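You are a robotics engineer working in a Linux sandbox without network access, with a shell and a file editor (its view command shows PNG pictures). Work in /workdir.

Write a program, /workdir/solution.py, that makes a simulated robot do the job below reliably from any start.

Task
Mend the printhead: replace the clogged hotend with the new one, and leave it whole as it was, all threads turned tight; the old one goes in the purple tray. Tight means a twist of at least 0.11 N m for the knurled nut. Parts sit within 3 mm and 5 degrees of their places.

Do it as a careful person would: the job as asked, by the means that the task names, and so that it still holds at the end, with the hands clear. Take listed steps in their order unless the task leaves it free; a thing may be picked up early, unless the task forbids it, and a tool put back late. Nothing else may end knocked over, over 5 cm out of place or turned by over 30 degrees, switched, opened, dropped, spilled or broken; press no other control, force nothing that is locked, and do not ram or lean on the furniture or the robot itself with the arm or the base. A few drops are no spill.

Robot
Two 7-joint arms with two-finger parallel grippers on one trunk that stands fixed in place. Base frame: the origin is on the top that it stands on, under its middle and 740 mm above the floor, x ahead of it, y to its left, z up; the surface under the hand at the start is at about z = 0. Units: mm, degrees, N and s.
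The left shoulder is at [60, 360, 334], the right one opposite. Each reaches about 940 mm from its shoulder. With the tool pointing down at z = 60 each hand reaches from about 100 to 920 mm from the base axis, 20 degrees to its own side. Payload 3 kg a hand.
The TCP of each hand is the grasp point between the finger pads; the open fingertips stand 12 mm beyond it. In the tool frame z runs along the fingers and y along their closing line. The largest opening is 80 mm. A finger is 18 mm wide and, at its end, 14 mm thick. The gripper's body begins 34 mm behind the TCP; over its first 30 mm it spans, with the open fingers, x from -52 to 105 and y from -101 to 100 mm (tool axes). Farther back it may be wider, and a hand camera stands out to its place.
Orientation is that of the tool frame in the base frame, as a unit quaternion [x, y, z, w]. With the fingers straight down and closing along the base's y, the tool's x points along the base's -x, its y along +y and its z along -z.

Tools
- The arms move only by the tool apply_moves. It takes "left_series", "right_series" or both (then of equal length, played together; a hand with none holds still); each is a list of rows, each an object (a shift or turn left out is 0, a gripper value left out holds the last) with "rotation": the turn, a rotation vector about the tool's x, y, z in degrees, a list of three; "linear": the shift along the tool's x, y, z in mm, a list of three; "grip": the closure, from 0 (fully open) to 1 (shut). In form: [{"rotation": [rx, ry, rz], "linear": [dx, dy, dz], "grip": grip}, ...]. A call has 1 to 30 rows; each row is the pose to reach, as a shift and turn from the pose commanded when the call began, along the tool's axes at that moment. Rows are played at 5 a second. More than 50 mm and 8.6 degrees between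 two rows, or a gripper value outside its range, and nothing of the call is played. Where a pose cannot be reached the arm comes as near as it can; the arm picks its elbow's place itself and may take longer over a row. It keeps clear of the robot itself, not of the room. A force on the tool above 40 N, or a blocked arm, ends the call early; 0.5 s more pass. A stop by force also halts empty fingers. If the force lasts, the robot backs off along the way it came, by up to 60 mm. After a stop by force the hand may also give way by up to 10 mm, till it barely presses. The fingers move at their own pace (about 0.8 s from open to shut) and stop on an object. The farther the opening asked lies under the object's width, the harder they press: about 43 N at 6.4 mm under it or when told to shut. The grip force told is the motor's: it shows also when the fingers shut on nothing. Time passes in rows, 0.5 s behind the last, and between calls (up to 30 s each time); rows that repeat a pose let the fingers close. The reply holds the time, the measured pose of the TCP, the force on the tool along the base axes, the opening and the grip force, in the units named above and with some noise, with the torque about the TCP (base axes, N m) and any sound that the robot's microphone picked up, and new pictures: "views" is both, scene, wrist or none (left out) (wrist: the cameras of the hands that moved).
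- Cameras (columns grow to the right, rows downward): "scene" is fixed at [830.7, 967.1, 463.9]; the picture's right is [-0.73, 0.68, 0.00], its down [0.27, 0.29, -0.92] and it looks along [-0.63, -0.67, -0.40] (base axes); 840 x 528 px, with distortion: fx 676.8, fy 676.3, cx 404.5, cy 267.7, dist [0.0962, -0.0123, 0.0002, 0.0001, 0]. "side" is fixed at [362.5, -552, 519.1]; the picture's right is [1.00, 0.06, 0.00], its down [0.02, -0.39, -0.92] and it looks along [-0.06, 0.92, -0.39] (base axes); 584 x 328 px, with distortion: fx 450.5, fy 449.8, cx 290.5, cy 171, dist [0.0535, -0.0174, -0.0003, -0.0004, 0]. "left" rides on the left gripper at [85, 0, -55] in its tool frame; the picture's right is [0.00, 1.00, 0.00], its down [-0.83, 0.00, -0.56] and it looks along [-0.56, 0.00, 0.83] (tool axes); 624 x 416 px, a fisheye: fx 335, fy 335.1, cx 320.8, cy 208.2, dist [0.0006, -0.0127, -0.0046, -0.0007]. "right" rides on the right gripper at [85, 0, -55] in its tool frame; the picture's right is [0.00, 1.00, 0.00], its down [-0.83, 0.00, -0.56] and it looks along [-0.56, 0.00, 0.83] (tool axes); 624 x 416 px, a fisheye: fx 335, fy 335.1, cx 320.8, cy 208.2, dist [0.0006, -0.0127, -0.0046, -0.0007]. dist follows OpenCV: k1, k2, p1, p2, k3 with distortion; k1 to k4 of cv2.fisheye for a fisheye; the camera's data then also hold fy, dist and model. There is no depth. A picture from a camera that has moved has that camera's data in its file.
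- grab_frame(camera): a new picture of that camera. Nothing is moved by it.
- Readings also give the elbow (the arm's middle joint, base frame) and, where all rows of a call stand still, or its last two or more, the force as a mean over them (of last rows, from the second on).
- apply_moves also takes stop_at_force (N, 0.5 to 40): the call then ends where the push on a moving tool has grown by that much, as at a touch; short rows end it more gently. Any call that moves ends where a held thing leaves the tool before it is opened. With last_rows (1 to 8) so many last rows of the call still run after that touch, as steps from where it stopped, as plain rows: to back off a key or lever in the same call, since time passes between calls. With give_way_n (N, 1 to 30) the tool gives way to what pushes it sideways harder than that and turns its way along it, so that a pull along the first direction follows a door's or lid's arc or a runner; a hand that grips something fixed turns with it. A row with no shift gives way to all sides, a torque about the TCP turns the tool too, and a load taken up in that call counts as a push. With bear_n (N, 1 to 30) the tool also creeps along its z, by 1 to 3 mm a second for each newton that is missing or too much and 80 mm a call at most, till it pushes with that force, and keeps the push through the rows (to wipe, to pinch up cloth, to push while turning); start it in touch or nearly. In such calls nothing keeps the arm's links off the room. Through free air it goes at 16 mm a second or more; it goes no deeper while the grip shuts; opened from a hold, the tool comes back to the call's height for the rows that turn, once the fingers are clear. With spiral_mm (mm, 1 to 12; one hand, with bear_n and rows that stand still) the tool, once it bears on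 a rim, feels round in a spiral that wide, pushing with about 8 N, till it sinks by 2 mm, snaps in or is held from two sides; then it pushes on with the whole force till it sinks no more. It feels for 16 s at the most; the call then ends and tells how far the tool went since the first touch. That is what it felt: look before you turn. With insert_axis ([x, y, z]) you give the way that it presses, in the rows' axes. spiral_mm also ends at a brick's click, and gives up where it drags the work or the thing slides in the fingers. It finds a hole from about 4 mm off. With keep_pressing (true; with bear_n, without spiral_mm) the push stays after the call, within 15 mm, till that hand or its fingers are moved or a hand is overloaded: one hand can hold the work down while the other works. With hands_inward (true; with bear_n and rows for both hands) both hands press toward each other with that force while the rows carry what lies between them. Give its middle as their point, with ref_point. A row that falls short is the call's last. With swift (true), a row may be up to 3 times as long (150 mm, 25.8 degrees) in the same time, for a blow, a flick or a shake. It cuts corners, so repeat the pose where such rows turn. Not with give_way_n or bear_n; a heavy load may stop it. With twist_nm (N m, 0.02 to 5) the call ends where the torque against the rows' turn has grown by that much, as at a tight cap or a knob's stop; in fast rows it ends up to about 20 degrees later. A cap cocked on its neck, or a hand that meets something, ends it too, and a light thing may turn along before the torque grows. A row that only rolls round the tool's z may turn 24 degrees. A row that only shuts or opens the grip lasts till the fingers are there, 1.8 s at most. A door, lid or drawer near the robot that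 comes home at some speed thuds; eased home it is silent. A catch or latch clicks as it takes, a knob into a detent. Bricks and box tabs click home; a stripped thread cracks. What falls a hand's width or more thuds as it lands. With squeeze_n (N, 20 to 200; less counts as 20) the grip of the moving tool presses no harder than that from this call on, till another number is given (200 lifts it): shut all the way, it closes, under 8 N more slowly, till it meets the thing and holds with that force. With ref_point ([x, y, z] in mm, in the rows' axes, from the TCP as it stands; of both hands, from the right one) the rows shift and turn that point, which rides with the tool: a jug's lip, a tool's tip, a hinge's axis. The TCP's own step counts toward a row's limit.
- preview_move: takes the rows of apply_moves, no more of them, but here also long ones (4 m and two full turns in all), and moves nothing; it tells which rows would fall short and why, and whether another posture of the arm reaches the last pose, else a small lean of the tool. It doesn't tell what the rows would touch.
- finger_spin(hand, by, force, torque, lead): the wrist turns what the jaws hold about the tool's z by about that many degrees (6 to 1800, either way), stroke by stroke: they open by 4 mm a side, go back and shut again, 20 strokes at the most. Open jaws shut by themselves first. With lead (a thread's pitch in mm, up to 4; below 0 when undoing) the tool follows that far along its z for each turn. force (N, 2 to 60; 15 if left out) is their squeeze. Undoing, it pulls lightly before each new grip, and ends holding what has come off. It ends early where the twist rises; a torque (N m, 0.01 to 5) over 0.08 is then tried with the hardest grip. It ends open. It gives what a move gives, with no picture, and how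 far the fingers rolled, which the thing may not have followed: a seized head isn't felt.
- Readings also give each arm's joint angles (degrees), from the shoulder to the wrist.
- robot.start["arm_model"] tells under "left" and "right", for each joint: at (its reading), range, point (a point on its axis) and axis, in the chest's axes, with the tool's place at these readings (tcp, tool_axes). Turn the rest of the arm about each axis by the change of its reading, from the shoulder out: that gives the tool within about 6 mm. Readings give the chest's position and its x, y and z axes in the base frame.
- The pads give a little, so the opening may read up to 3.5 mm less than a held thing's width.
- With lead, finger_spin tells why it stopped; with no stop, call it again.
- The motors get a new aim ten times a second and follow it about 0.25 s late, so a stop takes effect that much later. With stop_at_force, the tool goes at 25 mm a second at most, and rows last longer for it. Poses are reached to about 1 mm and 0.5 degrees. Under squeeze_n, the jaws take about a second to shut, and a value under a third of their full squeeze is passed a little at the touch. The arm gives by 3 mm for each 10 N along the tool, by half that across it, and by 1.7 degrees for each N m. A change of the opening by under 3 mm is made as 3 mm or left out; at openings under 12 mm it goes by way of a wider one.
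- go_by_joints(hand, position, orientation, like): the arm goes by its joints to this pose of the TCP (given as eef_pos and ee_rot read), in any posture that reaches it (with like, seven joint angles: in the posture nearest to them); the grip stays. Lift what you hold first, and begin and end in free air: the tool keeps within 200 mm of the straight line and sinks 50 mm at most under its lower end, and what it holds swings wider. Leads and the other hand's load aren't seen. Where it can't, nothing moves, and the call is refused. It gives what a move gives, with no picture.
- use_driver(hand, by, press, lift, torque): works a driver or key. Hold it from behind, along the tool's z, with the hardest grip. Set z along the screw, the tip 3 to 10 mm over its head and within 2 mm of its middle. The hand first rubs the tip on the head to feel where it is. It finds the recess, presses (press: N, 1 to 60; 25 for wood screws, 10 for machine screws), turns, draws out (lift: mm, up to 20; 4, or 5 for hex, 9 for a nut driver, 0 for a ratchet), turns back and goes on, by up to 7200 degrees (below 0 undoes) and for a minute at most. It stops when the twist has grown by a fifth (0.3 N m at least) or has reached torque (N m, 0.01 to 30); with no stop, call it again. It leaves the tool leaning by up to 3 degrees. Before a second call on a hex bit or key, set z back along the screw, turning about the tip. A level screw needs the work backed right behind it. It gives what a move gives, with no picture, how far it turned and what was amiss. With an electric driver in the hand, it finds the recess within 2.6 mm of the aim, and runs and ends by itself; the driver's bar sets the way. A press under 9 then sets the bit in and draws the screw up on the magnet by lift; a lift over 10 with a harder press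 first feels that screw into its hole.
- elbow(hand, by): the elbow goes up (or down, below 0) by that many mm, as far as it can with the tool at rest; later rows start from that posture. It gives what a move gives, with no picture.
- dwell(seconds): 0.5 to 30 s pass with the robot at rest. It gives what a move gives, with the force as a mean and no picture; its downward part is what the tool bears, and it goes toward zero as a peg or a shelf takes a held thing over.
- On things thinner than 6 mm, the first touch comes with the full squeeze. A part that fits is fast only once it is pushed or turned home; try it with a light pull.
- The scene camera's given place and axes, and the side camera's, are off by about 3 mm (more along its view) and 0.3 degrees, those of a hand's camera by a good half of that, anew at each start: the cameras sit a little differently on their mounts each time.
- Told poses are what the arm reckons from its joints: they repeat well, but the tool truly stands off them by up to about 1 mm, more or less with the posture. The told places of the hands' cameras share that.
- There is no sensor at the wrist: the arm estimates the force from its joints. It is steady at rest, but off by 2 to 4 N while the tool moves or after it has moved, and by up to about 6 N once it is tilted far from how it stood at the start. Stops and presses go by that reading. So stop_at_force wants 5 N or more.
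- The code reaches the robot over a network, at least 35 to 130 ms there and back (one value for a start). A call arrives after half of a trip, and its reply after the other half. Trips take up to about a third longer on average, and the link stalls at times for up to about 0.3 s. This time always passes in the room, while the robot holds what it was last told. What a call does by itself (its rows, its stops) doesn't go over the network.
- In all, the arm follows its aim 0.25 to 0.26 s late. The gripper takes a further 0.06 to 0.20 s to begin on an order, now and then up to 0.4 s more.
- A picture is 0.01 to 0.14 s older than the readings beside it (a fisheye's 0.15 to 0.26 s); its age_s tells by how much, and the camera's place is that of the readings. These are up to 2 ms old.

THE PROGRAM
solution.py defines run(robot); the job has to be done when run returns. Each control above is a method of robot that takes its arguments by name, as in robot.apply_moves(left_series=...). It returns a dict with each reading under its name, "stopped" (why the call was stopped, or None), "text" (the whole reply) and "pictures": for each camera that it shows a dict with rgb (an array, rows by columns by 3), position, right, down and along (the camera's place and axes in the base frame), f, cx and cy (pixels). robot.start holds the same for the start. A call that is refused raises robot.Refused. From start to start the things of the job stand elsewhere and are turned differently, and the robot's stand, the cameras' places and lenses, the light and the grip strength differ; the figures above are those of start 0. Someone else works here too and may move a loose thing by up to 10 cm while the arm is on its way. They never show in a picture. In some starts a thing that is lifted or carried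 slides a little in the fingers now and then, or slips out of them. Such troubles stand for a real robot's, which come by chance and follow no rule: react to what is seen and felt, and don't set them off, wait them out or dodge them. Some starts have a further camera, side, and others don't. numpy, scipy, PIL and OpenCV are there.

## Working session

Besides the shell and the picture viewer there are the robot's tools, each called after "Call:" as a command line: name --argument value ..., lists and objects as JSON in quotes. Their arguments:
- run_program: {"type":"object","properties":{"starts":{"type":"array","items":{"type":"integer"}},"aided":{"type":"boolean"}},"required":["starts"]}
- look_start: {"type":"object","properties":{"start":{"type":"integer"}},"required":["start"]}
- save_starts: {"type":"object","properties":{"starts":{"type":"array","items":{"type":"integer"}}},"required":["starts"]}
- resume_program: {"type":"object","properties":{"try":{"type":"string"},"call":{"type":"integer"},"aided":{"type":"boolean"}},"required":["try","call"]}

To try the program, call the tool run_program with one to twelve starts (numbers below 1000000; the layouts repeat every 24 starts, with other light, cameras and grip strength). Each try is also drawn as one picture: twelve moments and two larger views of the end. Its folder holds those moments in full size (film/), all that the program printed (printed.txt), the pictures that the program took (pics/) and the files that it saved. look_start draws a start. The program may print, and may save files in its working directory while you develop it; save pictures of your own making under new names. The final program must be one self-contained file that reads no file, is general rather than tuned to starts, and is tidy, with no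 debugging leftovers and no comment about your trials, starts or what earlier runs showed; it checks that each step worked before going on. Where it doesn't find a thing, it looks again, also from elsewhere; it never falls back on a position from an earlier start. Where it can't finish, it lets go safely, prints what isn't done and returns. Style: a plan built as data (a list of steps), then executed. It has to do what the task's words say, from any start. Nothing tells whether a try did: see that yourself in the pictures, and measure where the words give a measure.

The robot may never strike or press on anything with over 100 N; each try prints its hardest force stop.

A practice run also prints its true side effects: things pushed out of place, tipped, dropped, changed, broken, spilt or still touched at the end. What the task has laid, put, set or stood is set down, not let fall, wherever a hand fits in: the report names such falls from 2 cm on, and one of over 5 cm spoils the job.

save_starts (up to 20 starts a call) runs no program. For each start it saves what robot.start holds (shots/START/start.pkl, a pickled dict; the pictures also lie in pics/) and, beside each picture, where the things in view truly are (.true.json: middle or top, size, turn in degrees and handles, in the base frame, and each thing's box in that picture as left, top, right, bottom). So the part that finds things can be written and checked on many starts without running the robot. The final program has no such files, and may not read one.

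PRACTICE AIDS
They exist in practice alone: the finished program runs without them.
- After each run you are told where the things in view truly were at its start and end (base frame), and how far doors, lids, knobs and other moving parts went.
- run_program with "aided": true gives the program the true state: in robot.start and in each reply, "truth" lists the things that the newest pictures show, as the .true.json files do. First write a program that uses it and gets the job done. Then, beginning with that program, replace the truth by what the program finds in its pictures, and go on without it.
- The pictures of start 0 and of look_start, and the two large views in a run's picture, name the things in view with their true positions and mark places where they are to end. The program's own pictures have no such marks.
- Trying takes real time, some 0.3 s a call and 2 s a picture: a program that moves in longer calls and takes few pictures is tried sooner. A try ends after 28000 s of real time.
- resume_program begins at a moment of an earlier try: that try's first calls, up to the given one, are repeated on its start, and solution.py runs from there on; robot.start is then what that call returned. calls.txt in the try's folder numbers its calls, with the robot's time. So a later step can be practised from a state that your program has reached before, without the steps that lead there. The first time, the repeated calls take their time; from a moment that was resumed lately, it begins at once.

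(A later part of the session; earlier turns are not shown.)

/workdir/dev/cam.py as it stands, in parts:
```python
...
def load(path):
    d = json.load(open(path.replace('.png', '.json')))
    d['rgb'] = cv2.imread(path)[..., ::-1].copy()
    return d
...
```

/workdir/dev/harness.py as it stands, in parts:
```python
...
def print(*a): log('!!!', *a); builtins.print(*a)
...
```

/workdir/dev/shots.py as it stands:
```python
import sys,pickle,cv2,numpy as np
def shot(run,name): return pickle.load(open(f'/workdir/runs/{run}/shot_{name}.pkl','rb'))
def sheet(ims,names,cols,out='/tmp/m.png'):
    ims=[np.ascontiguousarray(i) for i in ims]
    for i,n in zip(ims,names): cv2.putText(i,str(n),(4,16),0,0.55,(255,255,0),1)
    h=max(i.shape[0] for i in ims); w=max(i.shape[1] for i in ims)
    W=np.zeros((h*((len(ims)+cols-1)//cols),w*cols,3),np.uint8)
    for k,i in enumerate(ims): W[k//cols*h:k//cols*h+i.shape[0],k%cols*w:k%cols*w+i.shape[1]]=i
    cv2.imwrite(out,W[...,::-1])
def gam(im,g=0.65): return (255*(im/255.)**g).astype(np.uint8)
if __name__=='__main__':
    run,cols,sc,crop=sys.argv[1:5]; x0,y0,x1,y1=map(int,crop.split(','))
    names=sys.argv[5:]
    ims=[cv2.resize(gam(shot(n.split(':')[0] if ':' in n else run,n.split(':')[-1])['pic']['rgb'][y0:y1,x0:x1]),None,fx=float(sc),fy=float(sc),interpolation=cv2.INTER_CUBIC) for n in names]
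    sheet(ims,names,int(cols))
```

View /tmp/m.png

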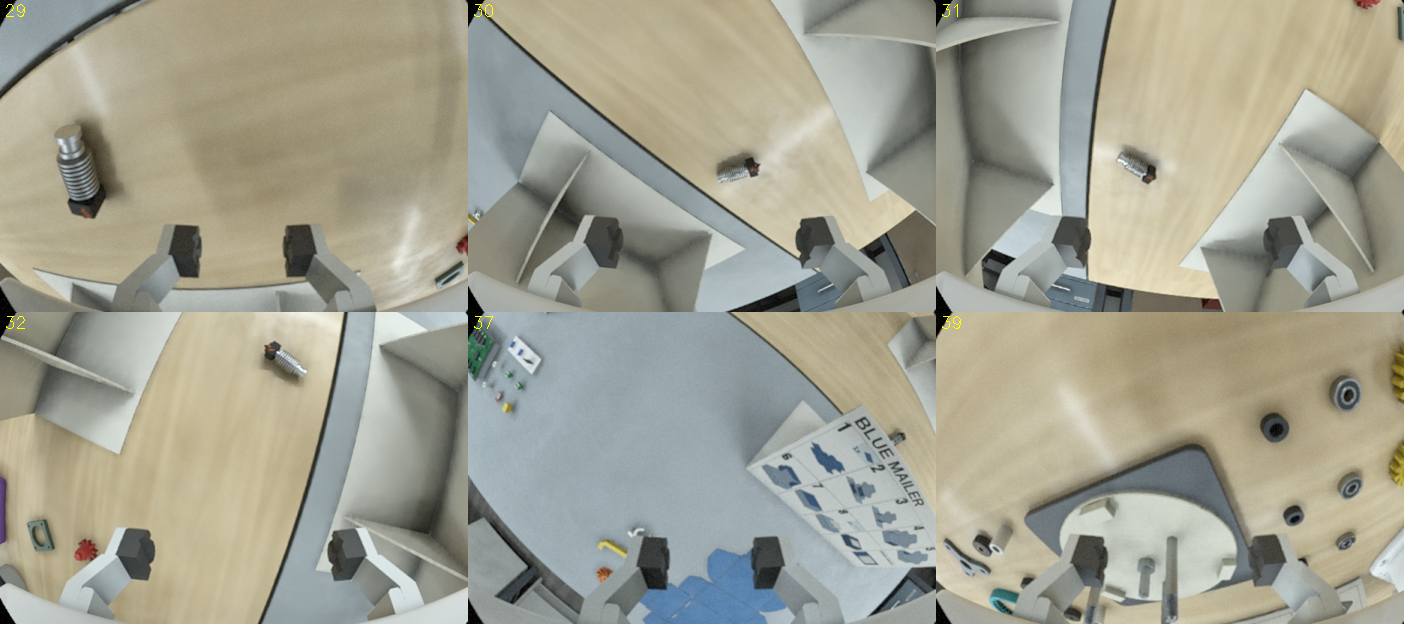

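```bash
cd /workdir/runs; awk '/==== step 10/{f=1} f' 023_start240/log.txt | grep -vE "go<swing|match best|rise<" | cut -c1-200 | sed -n '1,400p' | awk '/==== step 11/{g=1} g' | head -100
```

```text
==== step 11 put in the new hotend after call 336 clock 654.1 real 2986
343 673.4  0+ 5s r move<hover<visit [241.3 358.8  58.3] n3 e[-0.7 -0.5 -0.5] F [0 0 0] w 33.8 0.0 [  43   60   40   86  -41   38 -106]
344 674.1  0+ 3s r grip<look<hover [241.1 358.7  57.2] n1 e[-0.9 -0.2  0.5] F [ 0 -1  0] w 33.8 0.1 [  43   60   40   85  -41   38 -105]
      pic 37 look<hover<visit
346 675.3  0+ 5s r move<straddle<pick [243.7 361.7  57.3] n1 e[-1.1 -0.   0.4] F [ 0 -2  1] w 33.8 0.1 [  42   62   42   83  -41   40 -114]
347 678.4  0+ 8s r feel<straddle<pick [244.3 361.8  19.6] n12 e[-0.5  0.1 -0.1] F [0 0 0] w 33.8 0.0 [  43   66   40   81  -42   38 -114]
348 679.4  0+ 4s r grip<close_on<pick [244.5 362.   19.8] n1 e[-0.2 -0.1 -0.3] F [0 0 0] w 18.4 32.6 [  43   66   40   81  -42   38 -114]
355 703.3  0+ 4s r move<lower<set_down [187.   59.9 154.7] n1 e[ 0.8 -0.4  0.4] F [ 1 -1 -2] w 18.4 32.3 [ 73   6   0 139   0  50  91]
356 704.4  0+ 6s r move<lower<set_down [187.1  60.9  52.2] n3 e[ 1.   0.4 -0.5] F [ 1 -2 -2] w 18.4 32.2 [ 76  20  -2 138   2  35  90]
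357 707.2  0+21s r feel<lower<set_down [187.2  59.6  19.5] n11 e[ 0.5 -0.7 -0. ] F [ 1 -2  0] w 18.4 32.9 [ 75  26  -2 137   2  31  89]
358 708.1  0+ 5s r grip<let_go<set_down [187.4  59.5  19.5] n1 e[ 0.3 -0.8 -0. ] F [ 0 -1 -1] w 28.4 0.0 [ 75  25  -2 137   3  31  89]
359 708.9  0+ 2s r move<set_down<take [187.3  59.6  57.6] n1 e[ 0.4 -0.7 -0.1] F [ 0 -1 -2] w 28.4 0.1 [ 75  19  -2 139   2  36  89]
360 709.6  0+ 3s r grip<look<set_down [187.3  59.6  57.6] n1 e[ 0.4 -0.7 -0.1] F [ 0 -1 -2] w 28.4 0.0 [ 75  19  -2 139   2  36  89]
      pic 38 look<set_down<take
        sightings new hotend [([196.0, 51.0, -0.0], -110)]
373 737.6  0+ 4s l move<hover<visit [206.9  48.7  58.8] n3 e[-0.6  0.6  0.5] F [0 0 0] w 35.6 0.2 [ 64   8   1 165   0   7  46]
374 738.4  0+ 3s l grip<look<hover [206.8  48.7  58.8] n1 e[-0.5  0.6  0.5] F [0 0 0] w 35.6 0.0 [ 64   8   1 165   0   7  46]
      pic 39 look<hover<visit
        sightings new hotend [([206.0, 48.0, -0.0], -110)]
376 739.5  0+ 4s l move<straddle<pick [206.8  48.7  58.7] n1 e[-0.6  0.1  0.6] F [0 0 0] w 35.6 0.1 [ 64   8   0 165   0   7  47]
377 742.5  0+12s l feel<straddle<pick [207.   48.1  21.1] n12 e[-0.9 -0.4  0.2] F [ 0 -1  0] w 35.6 0.1 [ 64  17   0 163   0   0  47]
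378 743.5  0+ 4s l grip<close_on<pick [206.3  49.   20.9] n1 e[0.  0.2 0.4] F [ 1 -2 -1] w 20.6 27.2 [ 64  17   0 163   0   0  47]
385 753.6  0+ 6s l move<thread_on<put_on [402.4 508.1 131.9] n3 e[-0.8 -0.4  0. ] F [ 0 -2  0] w 20.6 27.8 [-29  -5   6 161   1  24  -4]
386 754.4  0+ 5s l grip<look<thread_on [402.4 508.1 131.7] n1 e[-0.8 -0.4  0.2] F [ 0 -2  0] w 20.6 27.2 [-29  -5   6 161   1  24  -4]
      pic 40 look<thread_on<put_on
        match follow_load new hotend q 0.67 [-0.21 -0.77  0.83  0.15 -0.    0.  ] true d[-1.7 -0.3] dz 0.5 dyaw -0.1 tilt 0
        match follow_load new hotend q 0.67 [-0.21 -0.76  0.83  0.15 -0.   -0.  ] true d[-1.7 -0.3] dz 0.5 dyaw -0.1 tilt 0
        match follow_head carriage q 0.84 [ 0.15 -0.09  0.    0.    0.   -0.05] true d[-0.3 -0.2] dz -0.2 dyaw -0.2 tilt 0
388 755.6  0+ 6s l move<thread_on<put_on [402.7 508.1 123.7] n2 e[-0.4 -0.1  0.4] F [ 2 -1  0] w 20.6 27.6 [-29  -4   6 161   1  22  -4]
389 757.8  0+14s l feel<thread_on<put_on [403.  508.4 109.5] n8 e[-0.8  0.1 -0.4] F [0 0 1] w 20.6 27.1 [-29   0   6 161   0  20  -4]
390 761.5  0+22s l feel<thread_on<put_on [402.  507.6  60.6] n16 e[ 0.4 -0.3 -6.5] F [ 0 -1 -2] w 20.6 27.4 [-28  10   4 160  -4  10   0] stopped in row 16 (left hand): the force on the tool changed b
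391 762.5  0+ 6s l grip<let_go<put_on [402.  507.7  60.5] n1 e[ 0.4 -0.3  0.2] F [-2 -2 -1] w 30.6 0.1 [-28  10   4 160  -5  10   0]
392 763.5  0+ 5s l move<seated<put_on [402.6 508.3 124.7] n2 e[-0.4  0.1  0.1] F [ 0  0 -1] w 30.6 0.1 [-29  -4   6 161   1  22  -4]
393 764.2  0+ 3s l move<seated<put_on [402.8 508.2 124.8] n1 e[-0.5 -0.1  0. ] F [ 0  0 -1] w 30.6 0.0 [-29  -4   6 161   1  23  -4]
394 765.2  0+ 3s l grip<look<seated [402.7 508.2 124.7] n1 e[-0.4 -0.   0.1] F [ 0  0 -2] w 39.6 0.2 [-29  -4   6 161   1  23  -4]
      pic 41 look<seated<put_on
        match follow_head carriage q 0.75 [-0.19  0.02  0.    0.    0.    0.13] true d[-0.4  0.1] dz -0.2 dyaw -0.1 tilt 0
        match follow_part new hotend q 0.50 [ 0.02 -2.04  5.94 -0.04 -0.   -0.18] true d[-2.8 -0.9] dz 9.8 dyaw -1.3 tilt 8
!!! Trying to put in the new hotend: the new hotend does not sit in its place
403 777.9  0+ 4s l move<over<unseat [399.  507.4 131.8] n1 e[-0.5 -0.3  0. ] F [ 1 -1 -2] w 39.6 0.0 [-132   20  100  159  -41   31 -150]
404 778.9  0+ 4s l grip<look<over [398.8 507.6 131.4] n1 e[-0.6 -0.6  0.4] F [ 1 -1 -2] w 29.6 0.1 [-132   20  100  159  -41   31 -150]
      pic 42 look<over<unseat
        match follow_head carriage q 0.94 [-0.    0.29  0.    0.    0.   -0.09] true d[-0.1  0.1] dz -0.2 dyaw -0.2 tilt 0
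406 779.8  0+ 3s l move<straddle<unseat [398.8 507.6 131.4] n1 e[-0.8 -0.6  0.4] F [ 1 -1 -2] w 29.6 0.0 [-132   20  100  159  -41   31 -150]
407 783.9  0+15s l feel<straddle<unseat [399.4 507.3  64.3] n18 e[-0.4 -0.1 -0. ] F [ 1 -1  0] w 29.6 0.1 [ -90   19   54  156  -53   20 -141]
408 785.5  0+ 8s l grip<close_on<unseat [400.7 507.6  68.3] n1 e[ 0.9  0.2 -4. ] F [ 1 -1 -2] w 18.4 0.0 [ -91   18   56  157  -51   20 -142] stopped in row 1 (left hand): the force on the tool passed
!!! Trying to put in the new hotend: stopped in row 1 (left hand): the force on the tool passed its limit at 40 N (the readings are from after the stop); the commanded pose is now the measured one
412 787.9  0+ 3s l move<over<unseat [399.7 507.5 132.4] n1 e[-0.1 -0.1 -0.6] F [ 2 -1  0] w 18.4 0.2 [-133   20  101  159  -40   31 -154]
413 788.9  0+ 4s l grip<look<over [399.8 507.4 132.3] n1 e[-0.   0.  -0.5] F [ 2 -1  0] w 30.4 0.0 [-133   20  101  159  -40   31 -154]
      pic 43 look<over<unseat
        match follow_head carriage q 0.92 [ 0.07  0.23  0.    0.    0.   -0.02] true d[0.2 0.1] dz -0.2 dyaw -0.2 tilt 0
415 789.8  0+ 4s l move<straddle<unseat [399.8 507.4 132.3] n1 e[-0.2 -0.1 -0.5] F [ 2 -1  0] w 30.4 0.1 [-133   20  101  159  -40   31 -154]
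416 793.9  0+15s l feel<straddle<unseat [399.8 507.5  64.5] n18 e[-0.2 -0.2 -0.2] F [ 2 -2 -1] w 30.4 0.1 [ -88   19   53  157  -52   19 -145]
417 795.1  0+ 7s l grip<close_on<unseat [399.8 507.6  64.4] n1 e[-0.2 -0.3 -0.1] F [ 2 -1  0] w 19.2 16.9 [ -88   19   53  157  -52   19 -145]
418 798.2  0+18s l feel<unseat<put_on [399.8 507.2 124.7] n13 e[-0.3  0.1 -0.4] F [ 0 -1 -4] w 19.2 17.2 [-131   15  100  160  -34   27 -158]
425 809.3  0+ 5s l move<thread_on<put_on [401.2 508.  132.4] n3 e[-0.6  0.1  0.1] F [ 1 -2  0] w 19.2 17.3 [ -12   -6  -12  161   -2   24 -182]
426 810.0  0+ 4s l grip<look<thread_on [401.3 508.1 132.7] n1 e[-0.5  0.  -0.2] F [ 1 -2  0] w 19.2 17.1 [ -12   -6  -12  161   -2   24 -182]
      pic 44 look<thread_on<put_on
        match follow_load new hotend q 0.29 [-0.12  0.47 -3.06 -1.19 -0.    0.72] true d[-1.3 -0.1] dz 7.0 dyaw -0.4 tilt 6
        match follow_load new hotend q 0.53 [-0.12  3.82 -4.97  5.83 -0.05  1.05] true d[1.8 1. ] dz 5.1 dyaw -0.1 tilt 6
!!! Trying to put in the new hotend: the new hotend slipped out of the fingers
434 823.9  0+ 6s l grip<look<find [411.2 518.9 230.1] n1 e[ 0.1  0.  -0.1] F [ 2 -2  0] w 79.6 0.1 [-26 -19   2 156   1  44 -25]
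      pic 45 look<find<examine
437 827.0  0+ 3s l grip<look<find [432.1 482.2 230. ] n1 e[ 0.3 -0.  -0. ] F [0 0 0] w 79.6 0.1 [-21 -18   3 155   1  43  41]
      pic 46 look<find<examine
440 831.6  0+ 3s l grip<look<find [432.3 555.  230.2] n1 e[-0.2 -0.1 -0.2] F [ 2 -2 -1] w 79.6 0.0 [-22 -13  -6 150  -2  43 -86]
      pic 47 look<find<examine
        sightings new hotend [([385.0, 504.0, 35.0], 110), ([388.0, 501.0, 35.0], 110), ([385.0, 504.0, 46.0], 110), ([388.0, 501.0, 24.0], 120)]
444 837.2  0+ 5s l move<hover<inspect [385.2 503.6 132.3] n1 e[-0.3 -0.1 -0.3] F [-1  0 -1] w 63.6 0.1 [-30  -8   7 164   2  24 -95]
445 837.9  0+ 3s l grip<look<hover [385.1 503.6 132.4] n1 e[-0.2 -0.2 -0.4] F [-1  0 -1] w 63.6 0.1 [-30  -8   7 164   2  24 -95]
      pic 48 look<hover<inspect
        match follow_part new hotend q 0.28 [-0.94 -3.36 -1.46  0.16  0.    0.96] true d[5.2 2.6] dz 3.4 dyaw 0.7 tilt 171
        identified True new hotend side [0] yaw 105 true d[  5.8 -24.1] dz -32.2 dyaw 175.0 tilt 171
451 853.7  0+ 5s l move<hover<visit [411.4 491.5 131.8] n1 e[0.3 0.5 0.3] F [ 0 -2 -1] w 42.4 0.0 [ 20  -4 -39 157 -30  34  42]
452 854.5  0+ 3s l grip<look<hover [411.4 491.5 131.9] n1 e[0.3 0.5 0.2] F [ 0 -2 -1] w 42.4 0.0 [ 20  -4 -39 157 -30  34  42]
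      pic 49 look<hover<visit
        sightings new hotend []
!!! Trying to put in the new hotend: the new hotend is not where it was
457 860.9  0+ 5s l grip<look<find [370.9 515.2 230.4] n1 e[ 0.1 -0.5 -0.4] F [ 1 -2 -1] w 79.6 0.1 [-28 -27   2 162   1  44 -87]
      pic 50 look<find<examine
460 863.8  0+ 3s l grip<look<find [413.  515.8 230.3] n1 e[ 0.2 -0.6 -0.3] F [ 0 -1 -1] w 79.6 0.1 [ -17  -19   -7  156   -3   44 -142]
      pic 51 look<find<examine
463 869.7  0+ 3s l grip<look<find [371.3 442.7 229.8] n1 e[-0.   0.1  0.2] F [1 0 0] w 79.6 0.1 [-17 -32   2 166   2  46  44]
      pic 52 look<find<examine
        sightings new hotend [([385.0, 504.0, 35.0], 110), ([385.0, 504.0, 46.0], 110), ([385.0, 501.0, 35.0], 110), ([385.0, 498.0, 24.0], 120)]
467 875.1  0+ 2s l move<hover<inspect [385.2 504.  132.3] n1 e[-0.1  0.1 -0.3] F [ 0 -1 -1] w 79.6 0.1 [-29  -8   6 164   2  24  55]
468 875.9  0+ 2s l grip<look<hover [385.1 503.8 132.3] n1 e[ 0.1  0.1 -0.3] F [ 0 -1 -1] w 79.6 0.0 [-29  -8   6 164   2  24  55]
      pic 53 look<hover<inspect
        match follow_part new hotend q 0.24 [ 1.81 -0.48 -2.91  1.28 -0.01 -0.34] true d[8.8 1.1] dz 1.9 dyaw -0.6 tilt 171
        identified False new hotend side [0] yaw 110 true d[-1.5  1.1] dz 2.8 dyaw -180.0 tilt 171
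474 884.0  0+ 2s l move<hover<inspect [385.2 503.5 131.4] n1 e[-0.2 -0.3  0.6] F [1 0 0] w 63.6 0.1 [-28  -8   5 164   2  24 -65]
475 884.8  0+ 1s l grip<look<hover [385.2 503.5 131.5] n1 e[-0.2 -0.3  0.5] F [1 0 0] w 63.6 0.1 [-28  -8   5 164   2  24 -65]
      pic 54 look<hover<inspect
        match follow_part new hotend q 0.28 [ 1.27  1.24 -5.73  0.69 -0.02 -0.88] true d[10.2  2.2] dz -0.9 dyaw -1.1 tilt 171
        identified False new hotend side [1] yaw 110 true d[-1.5  1.1] dz 2.8 dyaw -180.0 tilt 171
481 892.6  0+ 2s l move<hover<inspect [385.  504.5 132.8] n1 e[-0.  -0.7 -0.8] F [ 1  0 -1] w 63.6 0.1 [ -18   -8   -6  164   -2   24 -182]
482 893.4  0+ 2s l grip<look<hover [384.8 504.3 132.8] n1 e[-0.3 -0.5 -0.8] F [ 1  0 -1] w 63.6 0.0 [ -18   -8   -6  164   -2   24 -182]
      pic 55 look<hover<inspect
        match follow_part new hotend q 0.26 [-0.89 -2.38 -0.38 -0.39  0.01  1.52] true d[6.2 2.9] dz 4.5 dyaw 1.3 tilt 171
        identified True new hotend side [0] yaw 133 true d[-18.7  -1.8] dz -32.2 dyaw -157.3 tilt 171
```

```bash
cd /workdir/runs; grep -hE "follow_load new hotend|follow_part new hotend" 017_*/log.txt 023_*/log.txt 01[0-6]_*/log.txt 2>/dev/null | cut -c9-150 | head -30; awk '/pic 37/{f=1} /pic 40/{f=0} f' 023_start240/log.txt | grep -E "match|pic" | cut -c1-150 | head -24; cd ..; python3 dev/shots.py 023_start240 3 1.5 170,60,480,330 38 39 40 41 44 48
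```

```text
match follow_part new hotend q 0.59 [-0.01 -0.56 -2.96 -0.55 -0.    0.66] true d[-0.1  0.1] dz 0.1 dyaw 0.7 tilt 0
match follow_part new hotend q 0.73 [ 0.25 -0.14 -2.02 -0.41 -0.    0.35] true d[-0.   0.2] dz 1.0 dyaw -0.5 tilt 0
match follow_part new hotend q 0.73 [-0.13 -1.04 -1.67  0.21 -0.   -0.88] true d[-0.5  0.6] dz 1.2 dyaw -0.3 tilt 0
match follow_load new hotend q 0.67 [-0.21 -0.77  0.83  0.15 -0.    0.  ] true d[-1.7 -0.3] dz 0.5 dyaw -0.1 tilt 0
match follow_load new hotend q 0.67 [-0.21 -0.76  0.83  0.15 -0.   -0.  ] true d[-1.7 -0.3] dz 0.5 dyaw -0.1 tilt 0
match follow_part new hotend q 0.50 [ 0.02 -2.04  5.94 -0.04 -0.   -0.18] true d[-2.8 -0.9] dz 9.8 dyaw -1.3 tilt 8
match follow_load new hotend q 0.29 [-0.12  0.47 -3.06 -1.19 -0.    0.72] true d[-1.3 -0.1] dz 7.0 dyaw -0.4 tilt 6
match follow_load new hotend q 0.53 [-0.12  3.82 -4.97  5.83 -0.05  1.05] true d[1.8 1. ] dz 5.1 dyaw -0.1 tilt 6
match follow_part new hotend q 0.28 [-0.94 -3.36 -1.46  0.16  0.    0.96] true d[5.2 2.6] dz 3.4 dyaw 0.7 tilt 171
match follow_part new hotend q 0.24 [ 1.81 -0.48 -2.91  1.28 -0.01 -0.34] true d[8.8 1.1] dz 1.9 dyaw -0.6 tilt 171
match follow_part new hotend q 0.28 [ 1.27  1.24 -5.73  0.69 -0.02 -0.88] true d[10.2  2.2] dz -0.9 dyaw -1.1 tilt 171
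match follow_part new hotend q 0.26 [-0.89 -2.38 -0.38 -0.39  0.01  1.52] true d[6.2 2.9] dz 4.5 dyaw 1.3 tilt 171
match follow_part new hotend q 0.18 [-0.98  0.19 -4.05  0.09 -0.    0.89] true d[8.5 3.9] dz 0.8 dyaw 0.7 tilt 171
match follow_part new hotend q 0.31 [-0.32 -2.65 -1.12 -0.8   0.   -2.28] true d[6.  2.5] dz 3.7 dyaw -2.5 tilt 171
match follow_part new hotend q 0.26 [-0.52 -0.87  1.58  0.2   0.02 -0.8 ] true d[7.7 3.2] dz 6.4 dyaw -1.0 tilt 171
match follow_part new hotend q 0.23 [ 0.41 -1.05 -5.47 -0.23  0.   -0.86] true d[7.8 2.3] dz -0.6 dyaw -1.1 tilt 171
match follow_part new hotend q 0.26 [-0.14 -1.79 -2.14 -0.43  0.   -0.15] true d[6.9 2.5] dz 2.7 dyaw -0.4 tilt 171
match follow_part new hotend q 0.25 [ 0.09 -1.26 -3.77  0.18  0.02  0.93] true d[7.5 2.4] dz 1.1 dyaw 0.7 tilt 171
match follow_part new hotend q 0.25 [ 0.13 -0.76 -6.27 -0.05 -0.   -0.17] true d[8.  2.6] dz -1.4 dyaw -0.4 tilt 171
match follow_part new hotend q 0.27 [-1.13 -2.91  3.    0.69  0.   -0.52] true d[5.5 3.1] dz 7.8 dyaw -0.7 tilt 171
match follow_load new hotend q 0.80 [ 0.3   1.77  1.29  1.   -0.   -0.01] true d[ 0.1 -1.6] dz 1.0 dyaw 0.8 tilt 0
match follow_load new hotend q 0.81 [ 0.3   1.85  1.35  1.06  0.   -0.01] true d[ 0.1 -1.6] dz 1.0 dyaw 0.8 tilt 0
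match follow_part new hotend q 0.71 [-0.17 -0.58 -2.9  -0.24 -0.   -0.3 ] true d[ 0.2 -0.5] dz 0.3 dyaw -0.7 tilt 0
match follow_load new hotend q 0.61 [-0.06 -0.38  0.25  0.15 -0.   -0.07] true d[-0.2 -0.1] dz 0.3 dyaw -0.5 tilt 0
match follow_load new hotend q 0.61 [-0.07 -0.35  0.23  0.15 -0.   -0.07] true d[-0.2 -0.1] dz 0.2 dyaw -0.5 tilt 0
match follow_part new hotend q 0.62 [ 0.14 -0.82 -1.94 -0.24 -0.    0.23] true d[-0.3  0.2] dz 1.1 dyaw -0.4 tilt 0
      pic 37 look<hover<visit
        match best new hotend q 0.56 [-0.25 -3.34 -0.8   0.    0.    6.72] true d[0.4 0.5] dz -1.0 dyaw -0.3 tilt 0
        match best new hotend q 0.74 [-0.15 -2.67  1.57  0.    0.    6.84] true d[-0.3  0.4] dz -1.6 dyaw -0.2 tilt 0
        match best new hotend q 0.27 [ 3.31  4.67 -0.42  0.    0.    0.68] true d[-8.2  0.7] dz 2.4 dyaw -6.3 tilt 0
        match best new hotend q 0.49 [ 0.79  2.02 -0.17  0.    0.    5.44] true d[-5.  -0.4] dz -6.3 dyaw -1.6 tilt 0
        match best new hotend q 0.29 [ 3.07  2.57 -0.76  0.    0.    2.89] true d[-6.2  1.4] dz 5.1 dyaw -4.1 tilt 0
346 675.3  0+ 5s r move<straddle<pick [243.7 361.7  57.3] n1 e[-1.1 -0.   0.4] F [ 0 -2  1] w 33.8 0.1 [  42   62   42   83  -41   40 -114]
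347 678.4  0+ 8s r feel<straddle<pick [244.3 361.8  19.6] n12 e[-0.5  0.1 -0.1] F [0 0 0] w 33.8 0.0 [  43   66   40   81  -42   38 -114]
348 679.4  0+ 4s r grip<close_on<pick [244.5 362.   19.8] n1 e[-0.2 -0.1 -0.3] F [0 0 0] w 18.4 32.6 [  43   66   40   81  -42   38 -114]
      pic 38 look<set_down<take
        match best new hotend q 0.44 [ 3.78 -0.87 -0.74  0.    0.   -0.77] true d[ 0.3 -0.9] dz -0.9 dyaw -0.8 tilt 0
        match best new hotend q 0.50 [ 4.04  0.27  0.6   0.    0.   -0.42] true d[ 1.3 -1.5] dz -2.6 dyaw -0.4 tilt 0
        match best new hotend q 0.26 [ 4.48 -0.81 -3.69  0.    0.    0.92] true d[ 0.1 -1.6] dz -0.9 dyaw 0.9 tilt 0
        match best new hotend q 0.48 [4.71 2.66 0.56 0.   0.   0.14] true d[ 3.3 -2.9] dz -5.6 dyaw 0.1 tilt 0
        match best new hotend q 0.21 [-3.48  4.65 -1.01  0.    0.    2.56] true d[7.7 4.1] dz 4.8 dyaw 2.6 tilt 0
        match best new hotend q 0.22 [-0.28 -1.   -0.49  0.    0.    1.22] true d[-11.    2.9] dz -0.7 dyaw -0.8 tilt 0
        match best new hotend q 0.19 [ 1.48 -4.24 -1.12  0.    0.    4.57] true d[-14.7   2.1] dz -4.3 dyaw 2.6 tilt 0
        match best new hotend q 0.26 [-0.71  0.13  0.31  0.    0.    3.58] true d[-9.8  2.8] dz 3.1 dyaw 1.6 tilt 0
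        match best new hotend q 0.24 [ 2.11 -0.13 -0.09  0.    0.   -8.35] true d[-10.8   0.9] dz -6.2 dyaw -10.4 tilt 0
        match best new hotend q 0.28 [-1.32  0.19  0.34  0.    0.    4.46] true d[-9.6  3.3] dz 6.2 dyaw 2.5 tilt 0
        match best new hotend q 0.24 [ 1.34  2.43 -0.5   0.    0.    3.22] true d[12.1  0.2] dz -0.7 dyaw 3.2 tilt 0
        match best new hotend q 0.21 [ 4.44  5.95 -0.82  0.    0.   -1.6 ] true d[14.6 -3.5] dz -4.0 dyaw -1.6 tilt 0
        match best new hotend q 0.25 [ 0.   -1.5   0.47  0.    0.    1.94] true d[8.8 2.8] dz 3.3 dyaw 1.9 tilt 0
        match best new hotend q 0.31 [ 3.86 -4.56  0.07  0.    0.    8.8 ] true d[ 4.6 -0.4] dz -6.1 dyaw 8.8 tilt 0
```

View /tmp/m.png

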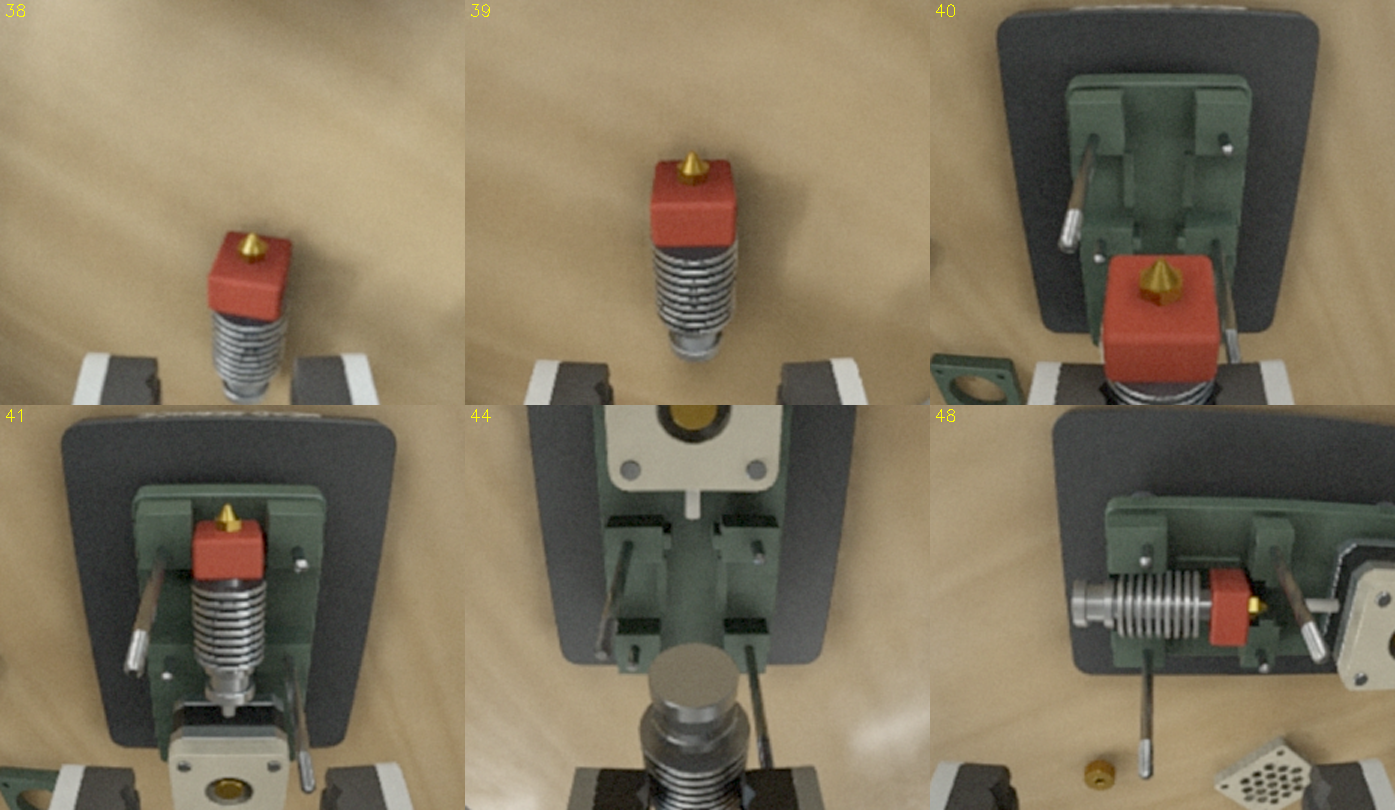

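```bash
cd /workdir/runs; awk '/==== step 10/{f=1} /==== step 11/{f=0} f' 023_start240/log.txt | grep -vE "match best|rise<|pic " | cut -c1-130 | sed -n '8,60p' | grep -vE "travel.*w (80|3[0-9]|6[0-9])" ; echo; grep -B5 -A1 "!!! Trying" 023_start259/log.txt 023_start242/log.txt -h | cut -c1-230
```

```text
248 488.1  0+ 4s l grip<close_on<unseat [402.1 507.7  55.7] n1 e[ 0.4  0.5 -0.4] F [2 0 0] w 20.6 25.7 [ -22   11   -1  160    1  
249 491.2  0+12s l feel<unseat<discard [401.2 508.1 116. ] n13 e[-0.3 -0.2 -0.7] F [ 0 -1 -2] w 20.6 25.4 [ -22   -2   -1  161    
252 518.5 24+72s l go<swing<travel [417.5 515.9 471. ] e[ 0.1  0.4 -0.4] F [ 0 -2 -5] w 20.6 25.3 [ -22  -55   -2  161    0   29 -
253 521.6  0+ 9s l go<swing<travel [205.8 -31.1 307.1] e[-0.1 -0.1 -0. ] F [ 2 -1 -1] w 20.6 25.5 [ 60 -31  11 160   3  29 -89]
254 523.8  0+ 5s l go<swing<travel [186.    3.6 155.4] e[0.3 0.  0.4] F [ 0 -1 -1] w 20.6 25.2 [ 60  -9  11 160   3  29 -88]
256 524.6  0+ 2s l move<lower<set_down [186.    3.6 155.3] n1 e[ 0.3  0.1 -0.3] F [ 0  0 -1] w 20.6 25.3 [ 60  -9  11 160   3  29 
257 525.7  0+ 3s l move<lower<set_down [185.9   3.5  54.1] n3 e[ 0.1  0.1 -0.4] F [ 0  0 -1] w 20.6 25.6 [ 60  12   8 158 -11  10 
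258 528.5  0+ 7s l feel<lower<set_down [185.9   3.8  22.1] n11 e[ 0.3 -0.1 -0.9] F [1 0 0] w 20.6 25.4 [ 64  19   3 157 -16   4 -7
259 529.4  0+ 2s l grip<let_go<set_down [185.9   3.8  22.1] n1 e[ 0.3 -0.1 -0.9] F [1 0 0] w 30.6 0.1 [ 64  19   3 157 -16   4 -75
260 530.4  0+ 2s l move<set_down<take [185.3   3.7  59.3] n1 e[-0.3 -0.3 -0.1] F [ 1  0 -1] w 30.6 0.0 [ 58  11  10 159 -11  11 -7
261 531.2  0+ 2s l grip<look<set_down [185.4   3.8  59.3] n1 e[-0.2 -0.3 -0.1] F [ 1  0 -1] w 30.6 0.1 [ 58  11  10 159 -11  11 -7
        sightings old hotend [([182.0, 1.0, -0.0], 120)]
274 554.7  0+ 2s r move<hover<visit [185.2   3.7  54.2] n3 e[-0.1 -0.5 -0.4] F [ 0 -2  0] w 36.4 0.0 [  61   13    8  158   -9   1
275 555.5  0+ 1s r grip<look<hover [185.4   3.7  54.1] n1 e[ 0.1 -0.4 -0.3] F [-1 -2  0] w 36.4 0.1 [  61   13    8  158   -9   10
        sightings old hotend [([182.0, 0.0, -0.0], 130)]
277 557.2  1+ 2s r move<straddle<pick [187.1   3.7  54. ] n1 e[ 0.7  0.2 -0.2] F [ 0  0 -1] w 36.4 0.0 [  61   13    8  157   -9  
278 560.2  0+ 4s r feel<straddle<pick [186.7   4.1  16.3] n12 e[ 0.5 -0.3 -0.5] F [1 0 0] w 36.4 0.1 [  65   21    3  155  -13    
279 561.3  0+ 2s r grip<close_on<pick [186.7   4.1  16.3] n1 e[ 0.5 -0.3 -0.5] F [1 0 0] w 20.8 25.8 [  65   21    3  155  -13    
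!!! Trying to put the clogged hotend in the purple tray: the old hotend slipped out of the fingers
284 565.4  1+ 3s r go<swing<travel [167.9  25.  186.3] e[-0.1  0.3  0.5] F [ 0 -2 -1] w 18.0 0.2 [  62  -12   14  158    0   30 -1
285 567.3  0+ 4s r go<swing<travel [194.   16.8 476.1] e[ 0.  -0.2  0.8] F [0 0 3] w 18.0 0.0 [  60  -53   12  158    4   30 -134]
286 569.7  0+ 5s r go<swing<travel [ 547.  -397.7  523.7] e[ 0.3 -0.  -0.3] F [ 2 -2  0] w 18.0 0.1 [  2 -29  -7 128   5  52 -89]
287 572.1  0+ 4s r go<swing<travel [ 208.2 -909.8  522.1] e[-0.8 -0.1  0.2] F [ 0 -1 -1] w 18.0 0.0 [-53  -6 -24 101   8  73 -48]
288 575.2  0+ 6s r go<swing<travel [-413.9 -758.7  520. ] e[ 1.  -0.2  0. ] dq[ 3.  1. -4.  0.  1.  0. -1.] F [ 1 -1 -2] w 18.0 0.
293 586.7  0+ 2s l grip<look<find [206.7  40.  229.9] n1 e[ 0.2 -0.7  0.1] F [ 1 -2  0] w 79.6 0.0 [ 66 -26   0 162   0  44 -54]
295 590.6  0+ 7s l go<swing<travel [144.5   4.4 229.7] e[ 0.3  1.3 -0.3] dq[-3. -0.  4.  0.  2. -0. -1.] F [ 0  0 -2] w 79.6 0.2 [
296 591.4  0+ 1s l grip<look<find [144.5   4.4 229.8] n1 e[-0.3  1.3  0.2] F [ 1  0 -2] w 79.6 0.0 [ 72 -23   5 159   3  44  75]
298 593.7  0+ 4s l go<swing<travel [165.6  40.2 230.2] e[0.4 0.7 0.2] F [-1 -2  0] w 79.6 0.1 [ 73 -29  -1 164  -1  45  12]
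299 594.5  0+ 1s l grip<look<find [165.6  40.2 230.1] n1 e[ 0.4  0.7 -0.1] F [-1 -2  0] w 79.6 0.0 [ 73 -29  -1 164  -1  45  12]
        sightings old hotend [([204.0, 46.0, -0.0], -60), ([201.0, 46.0, -0.0], -60)]
301 599.0  3+ 8s l go<swing<travel [204.7  45.9 155.2] e[0.3 0.1 0.2] F [ 0 -2 -1] w 79.6 0.1 [ 68 -14  -3 166  -2  28  36]
303 600.2  0+ 2s l move<hover<inspect [204.3  45.9  74.3] n3 e[ 0.2  0.1 -0.5] F [ 0  0 -1] w 63.6 0.0 [ 68   4  -2 165   1  11  3
304 601.7  0+ 2s l grip<look<hover [204.3  45.8  74.2] n1 e[ 0.1 -0.  -0.4] F [ 0  0 -1] w 63.6 0.1 [ 68   4  -2 165   1  11  35]
        identified True old hotend side [1] yaw -60 true d[-0.7  0.7] dz -0.2 dyaw -179.9 tilt 92
313 625.5  0+12s r go<swing<travel [ 267.4 -919.4  442.2] e[-1.2 -0.1  0.1] dq[-8. -0.  8. -0. -0.  0.  0.] F [-1 -1 -2] w 18.0 0.
314 628.6  0+11s r go<swing<travel [ 601.3 -359.7  388.7] e[ 0.  -1.2 -0.5] F [0 0 0] w 18.0 0.1 [ -3 -10   2 126   5  51  25]

        match best new hotend q 0.24 [-4.79 -4.71  0.49  0.    0.   -2.98] true d[-8.2  2.8] dz -2.5 dyaw -1.9 tilt 0
        match best new hotend q 0.64 [ 1.21  1.93  0.05  0.    0.   -0.77] true d[ 0.1 -0.8] dz 3.1 dyaw 0.3 tilt 0
        match best new hotend q 0.19 [0.39 2.71 0.47 0.   0.   2.6 ] true d[0.6 0. ] dz -5.5 dyaw 3.7 tilt 0
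        match best new hotend q 0.24 [ 3.81  3.28 -0.68  0.    0.    1.33] true d[ 2.3 -3. ] dz 5.3 dyaw 2.4 tilt 0
306 585.8  2+ 6s r move<straddle<pick [174.6 286.5  59.8] n2 e[ 0.7 -0.6  0.1] rot[-1.3 -1.3 -3.6] F [-2  1 -2] w 56.0 0.1 [ 45  45  33 113  -5  15 -93] right hand out of reach, approached as far as the arm can: row 2 (row 2: the 
!!! Trying to put in the new hotend: the right arm fell short
308 588.1  0+ 4s r rise<back_off<_run_code [174.3 286.1 155.2] n4 e[-0.3  0.4 -0.2] F [-1  0 -1] w 56.0 0.1 [  65   27   14  114   29   27 -113]
--
436 771.8  0+ 5s l move<lower<set_down [396.3 350.3 154.8] n1 e[ 0.2 -0.3  0.2] F [0 2 0] w 52.0 18.4 [ -5 -16   7 167   4  29 -11]
437 773.0  0+ 7s l move<lower<set_down [396.3 349.9  52.2] n3 e[ 0.1 -0.7  0.1] F [0 1 0] w 52.0 18.0 [ -5   9   5 165  -6   6  -4]
438 775.8  0+18s l feel<lower<set_down [396.5 350.4  20.7] n11 e[ 0.  -0.2 -0.9] F [0 0 2] w 52.0 18.2 [ -1  17   0 163  -8   0  -2]
439 776.7  0+ 4s l grip<let_go<set_down [396.6 350.3  19.7] n1 e[-0.1 -0.2  0.1] F [0 1 0] w 62.1 0.1 [ -1  17   0 163  -9   0  -2]
440 777.5  0+ 3s l move<set_down<check_load [396.4 350.2  58.3] n1 e[ 0.1 -0.4 -0.5] F [ 0  0 -1] w 62.1 0.0 [ -6   7   6 166  -6   7  -4]
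!!! Trying to put on the shroud: the shroud sat askew in the fingers
442 779.7  0+ 8s l rise<back_off<_run_code [397.4 349.9 155.3] n4 e[-0.9 -0.5 -0.3] F [ 0 -1 -1] w 62.1 0.0 [ -6 -16   8 167   5  29 -12]
--
550 992.5  0+ 2s r move<straddle<slide_head [301.5 179.1 132.1] n1 e[ 0.4  0.  -0.1] F [-1  1  1] w 55.9 0.1 [ 76  24 -10 119   7  38 -59]
551 996.9  0+ 7s r feel<straddle<slide_head [301.2 179.5  62.4] n19 e[-0.1  0.1 -0.2] F [0 1 0] w 55.9 0.0 [ 74  32  -8 118   8  31 -60]
552 998.5  0+11s r grip<close_on<slide_head [301.3 179.6  62.4] n1 e[-0.1 -0.1 -0.2] F [0 0 0] w 42.1 24.2 [ 74  32  -8 118   8  31 -60]
554 1002.0  0+33s r slide_head<put_back<_run_code [273.5 247.   61.7] n14 e[ 6.  -1.2  0.5] F [  5 -12   4] w 42.0 24.0 [ 77  39  -7 105   7  37 -60]
555 1003.4  0+ 8s r grip<let_go<slide_head [273.6 246.9  61.6] n1 e[ 0.1 -0.   0.1] F [0 0 0] w 51.9 0.1 [ 77  39  -7 105   7  37 -60]
!!! Trying to leave the head where it stood: the right arm fell short
557 1004.8  0+ 5s r rise<back_off<_run_code [268.8 250.3 154.8] n4 e[-5.5  1.8  0.2] F [0 0 1] w 51.9 0.1 [ 77  29  -6 105   4  46 -59]
```

```bash
cd /workdir/runs; for d in 023_start259 023_start242; do grep "==== step" $d/log.txt | awk '{printf "%s:%s/%s ", $3, $(NF-2), $NF}'; echo; done; python3 - <<'E'
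import pickle
for n in (40,41,42,43,44,48):
    s=pickle.load(open(f'023_start240/shot_{n}.pkl','rb')); print(n,[ (t['centre'],t['foot_top_z'],t['yaw'],t['tilt']) for t in s['truth'] if t['name'] in('new hotend','head carriage') and 'centre' in t])
E
```

```text
0:0.0/0 1:42.6/115 2:108.5/355 3:139.6/419 4:227.0/888 5:311.5/1742 6:340.1/1834 7:366.3/1913 8:392.3/1990 9:425.3/2109 10:460.4/2231 11:563.2/2539 12:686.4/2921 13:713.8/3041 14:748.9/3212 15:1102.8/4486 16:1128.7/4571 17:1153.3/4665 18:1273.5/6143 19:1406.7/7017 20:1432.2/7154 
0:0.0/0 1:41.9/109 2:80.5/245 3:104.9/298 4:200.6/766 5:292.0/1736 6:320.2/1829 7:350.1/1912 8:383.3/2003 9:413.1/2102 10:439.7/2200 11:481.0/2331 12:557.4/2562 13:583.4/2643 14:611.3/2719 15:644.0/2827 16:672.5/2979 17:698.5/3101 18:808.1/4624 19:983.7/5950 20:1004.8/6032 
40 [([424.0, 516.0, 51.0], [0.0, 101.0], -70.0, 0), ([400.0, 507.0, 122.0], [111.0, 133.0], -70.0, 0)]
41 [([424.0, 516.0, 51.0], [0.0, 101.0], -70.0, 0), ([399.0, 507.0, 48.0], [33.0, 64.0], -69.0, 8)]
42 [([424.0, 516.0, 51.0], [0.0, 101.0], -70.0, 0), ([399.0, 507.0, 48.0], [33.0, 64.0], -69.0, 8)]
43 [([424.0, 516.0, 51.0], [0.0, 101.0], -70.0, 0), ([399.0, 507.0, 48.0], [33.0, 62.0], -67.0, 6)]
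44 [([424.0, 516.0, 51.0], [0.0, 101.0], -70.0, 0), ([400.0, 507.0, 116.0], [101.0, 130.0], -69.0, 6)]
48 [([424.0, 516.0, 51.0], [0.0, 101.0], -70.0, 0), ([390.0, 504.0, 46.0], [32.0, 60.0], -70.0, 171)]
```

```bash
cd /workdir/runs; awk '/==== step 14/{f=1} /==== step 15/{f=0} f' 023_start259/log.txt | grep -vE "match best|rise<|go<swing|grip<look|move<" | cut -c1-165 | head -70
```

```text
==== step 14 put on the shroud after call 414 clock 748.9 real 3212
      pic 44 look<hover<visit
423 758.2  0+15s l feel<straddle<pick [397.  350.   14.1] n12 e[-0.2 -0.5 -0.1] F [ 1 -1  1] w 66.6 0.1 [  1  18   0 163  -3  -2  -5]
424 759.2  0+ 5s l grip<close_on<pick [396.9 350.   14.2] n1 e[-0.1 -0.5 -0.2] F [ 1 -1  1] w 52.4 19.5 [  1  18   0 163  -3  -2  -5]
      pic 45 look<thread_on<put_on
        match follow_load shroud q 0.02 [-0.01  0.94  2.13 -1.2  -0.   -0.08] true d[0.8 0.5] dz 8.5 dyaw 0.3 tilt 0
        match follow_load shroud q 0.72 [ 0.54  0.18 -6.11  0.51 -0.   -0.24] true d[-0.   0.1] dz 0.3 dyaw 0.2 tilt 0
438 775.8  0+18s l feel<lower<set_down [396.5 350.4  20.7] n11 e[ 0.  -0.2 -0.9] F [0 0 2] w 52.0 18.2 [ -1  17   0 163  -8   0  -2]
439 776.7  0+ 4s l grip<let_go<set_down [396.6 350.3  19.7] n1 e[-0.1 -0.2  0.1] F [0 1 0] w 62.1 0.1 [ -1  17   0 163  -9   0  -2]
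!!! Trying to put on the shroud: the shroud sat askew in the fingers
      pic 46 look<hover<inspect
        identified True shroud side [2] yaw 80 true d[0.3 0.3] dz 0.0 dyaw -0.3 tilt 0
      pic 47 look<hover<visit
461 813.6  0+12s r feel<straddle<pick [400.1 349.7  15.8] n12 e[-0.5 -0.6  0.7] F [0 0 0] w 66.8 0.0 [ 75  70 -11  57 -18  51  92]
462 814.5  0+ 5s r grip<close_on<pick [400.1 350.2  16.1] n1 e[-0.5 -0.1  0.4] F [-1 -1  0] w 52.4 19.7 [ 75  70 -11  57 -18  51  92]
471 838.5  0+14s r feel<lower<set_down [230.6 115.3  28.2] n11 e[-0.2  0.4 -0.6] F [-1 -2  0] w 52.0 17.7 [ 74  64  -9  70  12 112   0]
472 839.7  0+ 6s r grip<let_go<set_down [230.5 114.8  28.2] n1 e[-0.   0.2 -0.2] F [-1 -2 -2] w 61.9 0.0 [ 74  64  -9  71  12 111   0]
      pic 48 look<hover<inspect
        identified True shroud side [1] yaw -28 true d[-0.7 -0.4] dz 0.0 dyaw -0.4 tilt 90
      pic 49 look<hover<visit
503 900.3  0+12s r feel<straddle<pick [221.8 100.1  32. ] n12 e[ 0.   0.3 -0.5] F [-1  0 -1] w 67.0 0.0 [  62   26    7  138  -10   17 -164]
504 901.4  0+ 7s r grip<close_on<pick [221.8 100.   31.9] n1 e[-0.   0.3 -0.4] F [-1  0 -1] w 52.9 23.9 [  62   26    7  138  -10   17 -164]
511 927.7  0+ 9s r feel<lower<set_down [228.7  62.8  31.9] n11 e[-0.3 -0.4 -0.5] F [ 0 -1 -1] w 52.9 23.7 [ 62  23   4 144  -7  13  12]
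512 928.7  0+ 2s r grip<let_go<set_down [228.7  62.9  31.8] n1 e[-0.4 -0.4 -0.4] F [ 0 -1 -1] w 63.0 0.1 [ 62  23   4 144  -7  13  12]
      pic 50 look<set_down<take
      pic 51 look<hover<visit
524 943.5  0+ 4s r feel<straddle<pick [225.6  55.6  30.8] n12 e[ 0.2  0.3 -0.4] F [ 0 -2 -2] w 67.0 0.0 [  70   33   -2  119    5   62 -178]
525 944.4  0+ 2s r grip<close_on<pick [225.3  54.9  30.7] n1 e[-0.3  0.4  0.1] F [ 0 -3 -2] w 52.9 24.1 [  70   33   -2  119    5   62 -178]
533 962.6  0+ 9s r feel<lower<set_down [256.5 209.7  16.9] n11 e[ 0.7 -0.2 -1.8] F [1 0 4] w 52.9 24.8 [ 59  75   9  48  13 108  25] stopped in row 11 (right hand): 
534 963.6  0+ 2s r grip<let_go<set_down [255.9 209.   16.9] n1 e[-0.  -0.3 -0.1] F [ 0  0 -2] w 63.0 0.0 [ 59  74   9  49  13 107  24]
      pic 52 look<hover<inspect
        identified True shroud side [0] yaw 39 true d[-0.4  0. ] dz 0.0 dyaw 0.1 tilt 180
      pic 53 look<hover<visit
564 1024.8  0+ 6s r feel<straddle<pick [254.3 208.3  13.7] n12 e[-0.4 -0.3 -0.2] F [0 1 0] w 67.0 0.0 [ 73  40  -2 114   3  27  30]
565 1025.8  0+ 3s r grip<close_on<pick [254.3 208.4  13.5] n1 e[-0.5 -0.2  0. ] F [0 0 0] w 52.4 19.6 [ 73  40  -2 114   3  27  30]
572 1048.6  0+ 7s r feel<lower<set_down [204.8  39.4  13.4] n11 e[-0.4 -0.1 -0.4] F [-1  1  1] w 52.4 19.2 [ 69  24   1 148   0   8 -14] stopped in row 11 (right han
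573 1049.6  0+ 2s r grip<let_go<set_down [204.8  39.3  13.4] n1 e[-0.3 -0.1 -0. ] F [-1  1  0] w 62.5 0.2 [ 69  24   1 148   0   8 -14]
      pic 54 look<set_down<take
      pic 55 look<hover<visit
592 1079.7  0+ 4s l feel<straddle<pick [203.7  35.3  14.1] n12 e[-0.3  0.  -0.1] F [-1 -1  0] w 67.0 0.1 [  65   19    0  160   -6    0 -116]
593 1080.7  0+ 2s l grip<close_on<pick [203.7  35.3  14.2] n1 e[-0.3  0.  -0.2] F [-1 -1  0] w 52.4 19.5 [  65   19    0  160   -6    0 -115]
      pic 56 look<thread_on<put_on
        match follow_load shroud q 0.81 [-0.01 -0.09  0.62  0.25  0.    0.06] true d[-0.1  0.1] dz 1.2 dyaw -0.6 tilt 180
        match follow_load shroud q 0.82 [-0.01 -0.09  0.62  0.23  0.    0.06] true d[-0.1  0.1] dz 1.2 dyaw -0.6 tilt 180
        match follow_head carriage q 0.74 [-0.15  0.31  0.    0.    0.   -0.3 ] true d[ 0.4 -0.4] dz 0.0 dyaw -0.8 tilt 0
604 1096.4  0+ 6s l feel<thread_on<put_on [397.2 543.1 103. ] n8 e[-0.   0.5 -0.4] F [0 1 0] w 52.4 19.3 [-26   2  -3 159   0  19 -39]
605 1099.2  0+14s l feel<thread_on<put_on [396.5 542.4  73.1] n11 e[ 0.6 -0.3 -0.5] F [0 0 0] w 52.4 19.7 [-26   8  -2 159   2  13 -40]
606 1100.1  0+ 8s l grip<let_go<put_on [396.6 542.5  73. ] n1 e[ 0.5 -0.2 -0.4] F [0 0 0] w 62.5 0.1 [-26   8  -2 159   2  13 -40]
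      pic 57 look<seated<put_on
        match follow_head carriage q 0.67 [ 0.12 -0.37  0.    0.    0.    0.28] true d[ 0.  -0.3] dz 0.0 dyaw -0.5 tilt 0
        match follow_part shroud q 0.83 [ 0.3   0.06 -2.98  0.37  0.01 -0.2 ] true d[ 0.4 -0.7] dz 0.0 dyaw -0.7 tilt 180
```

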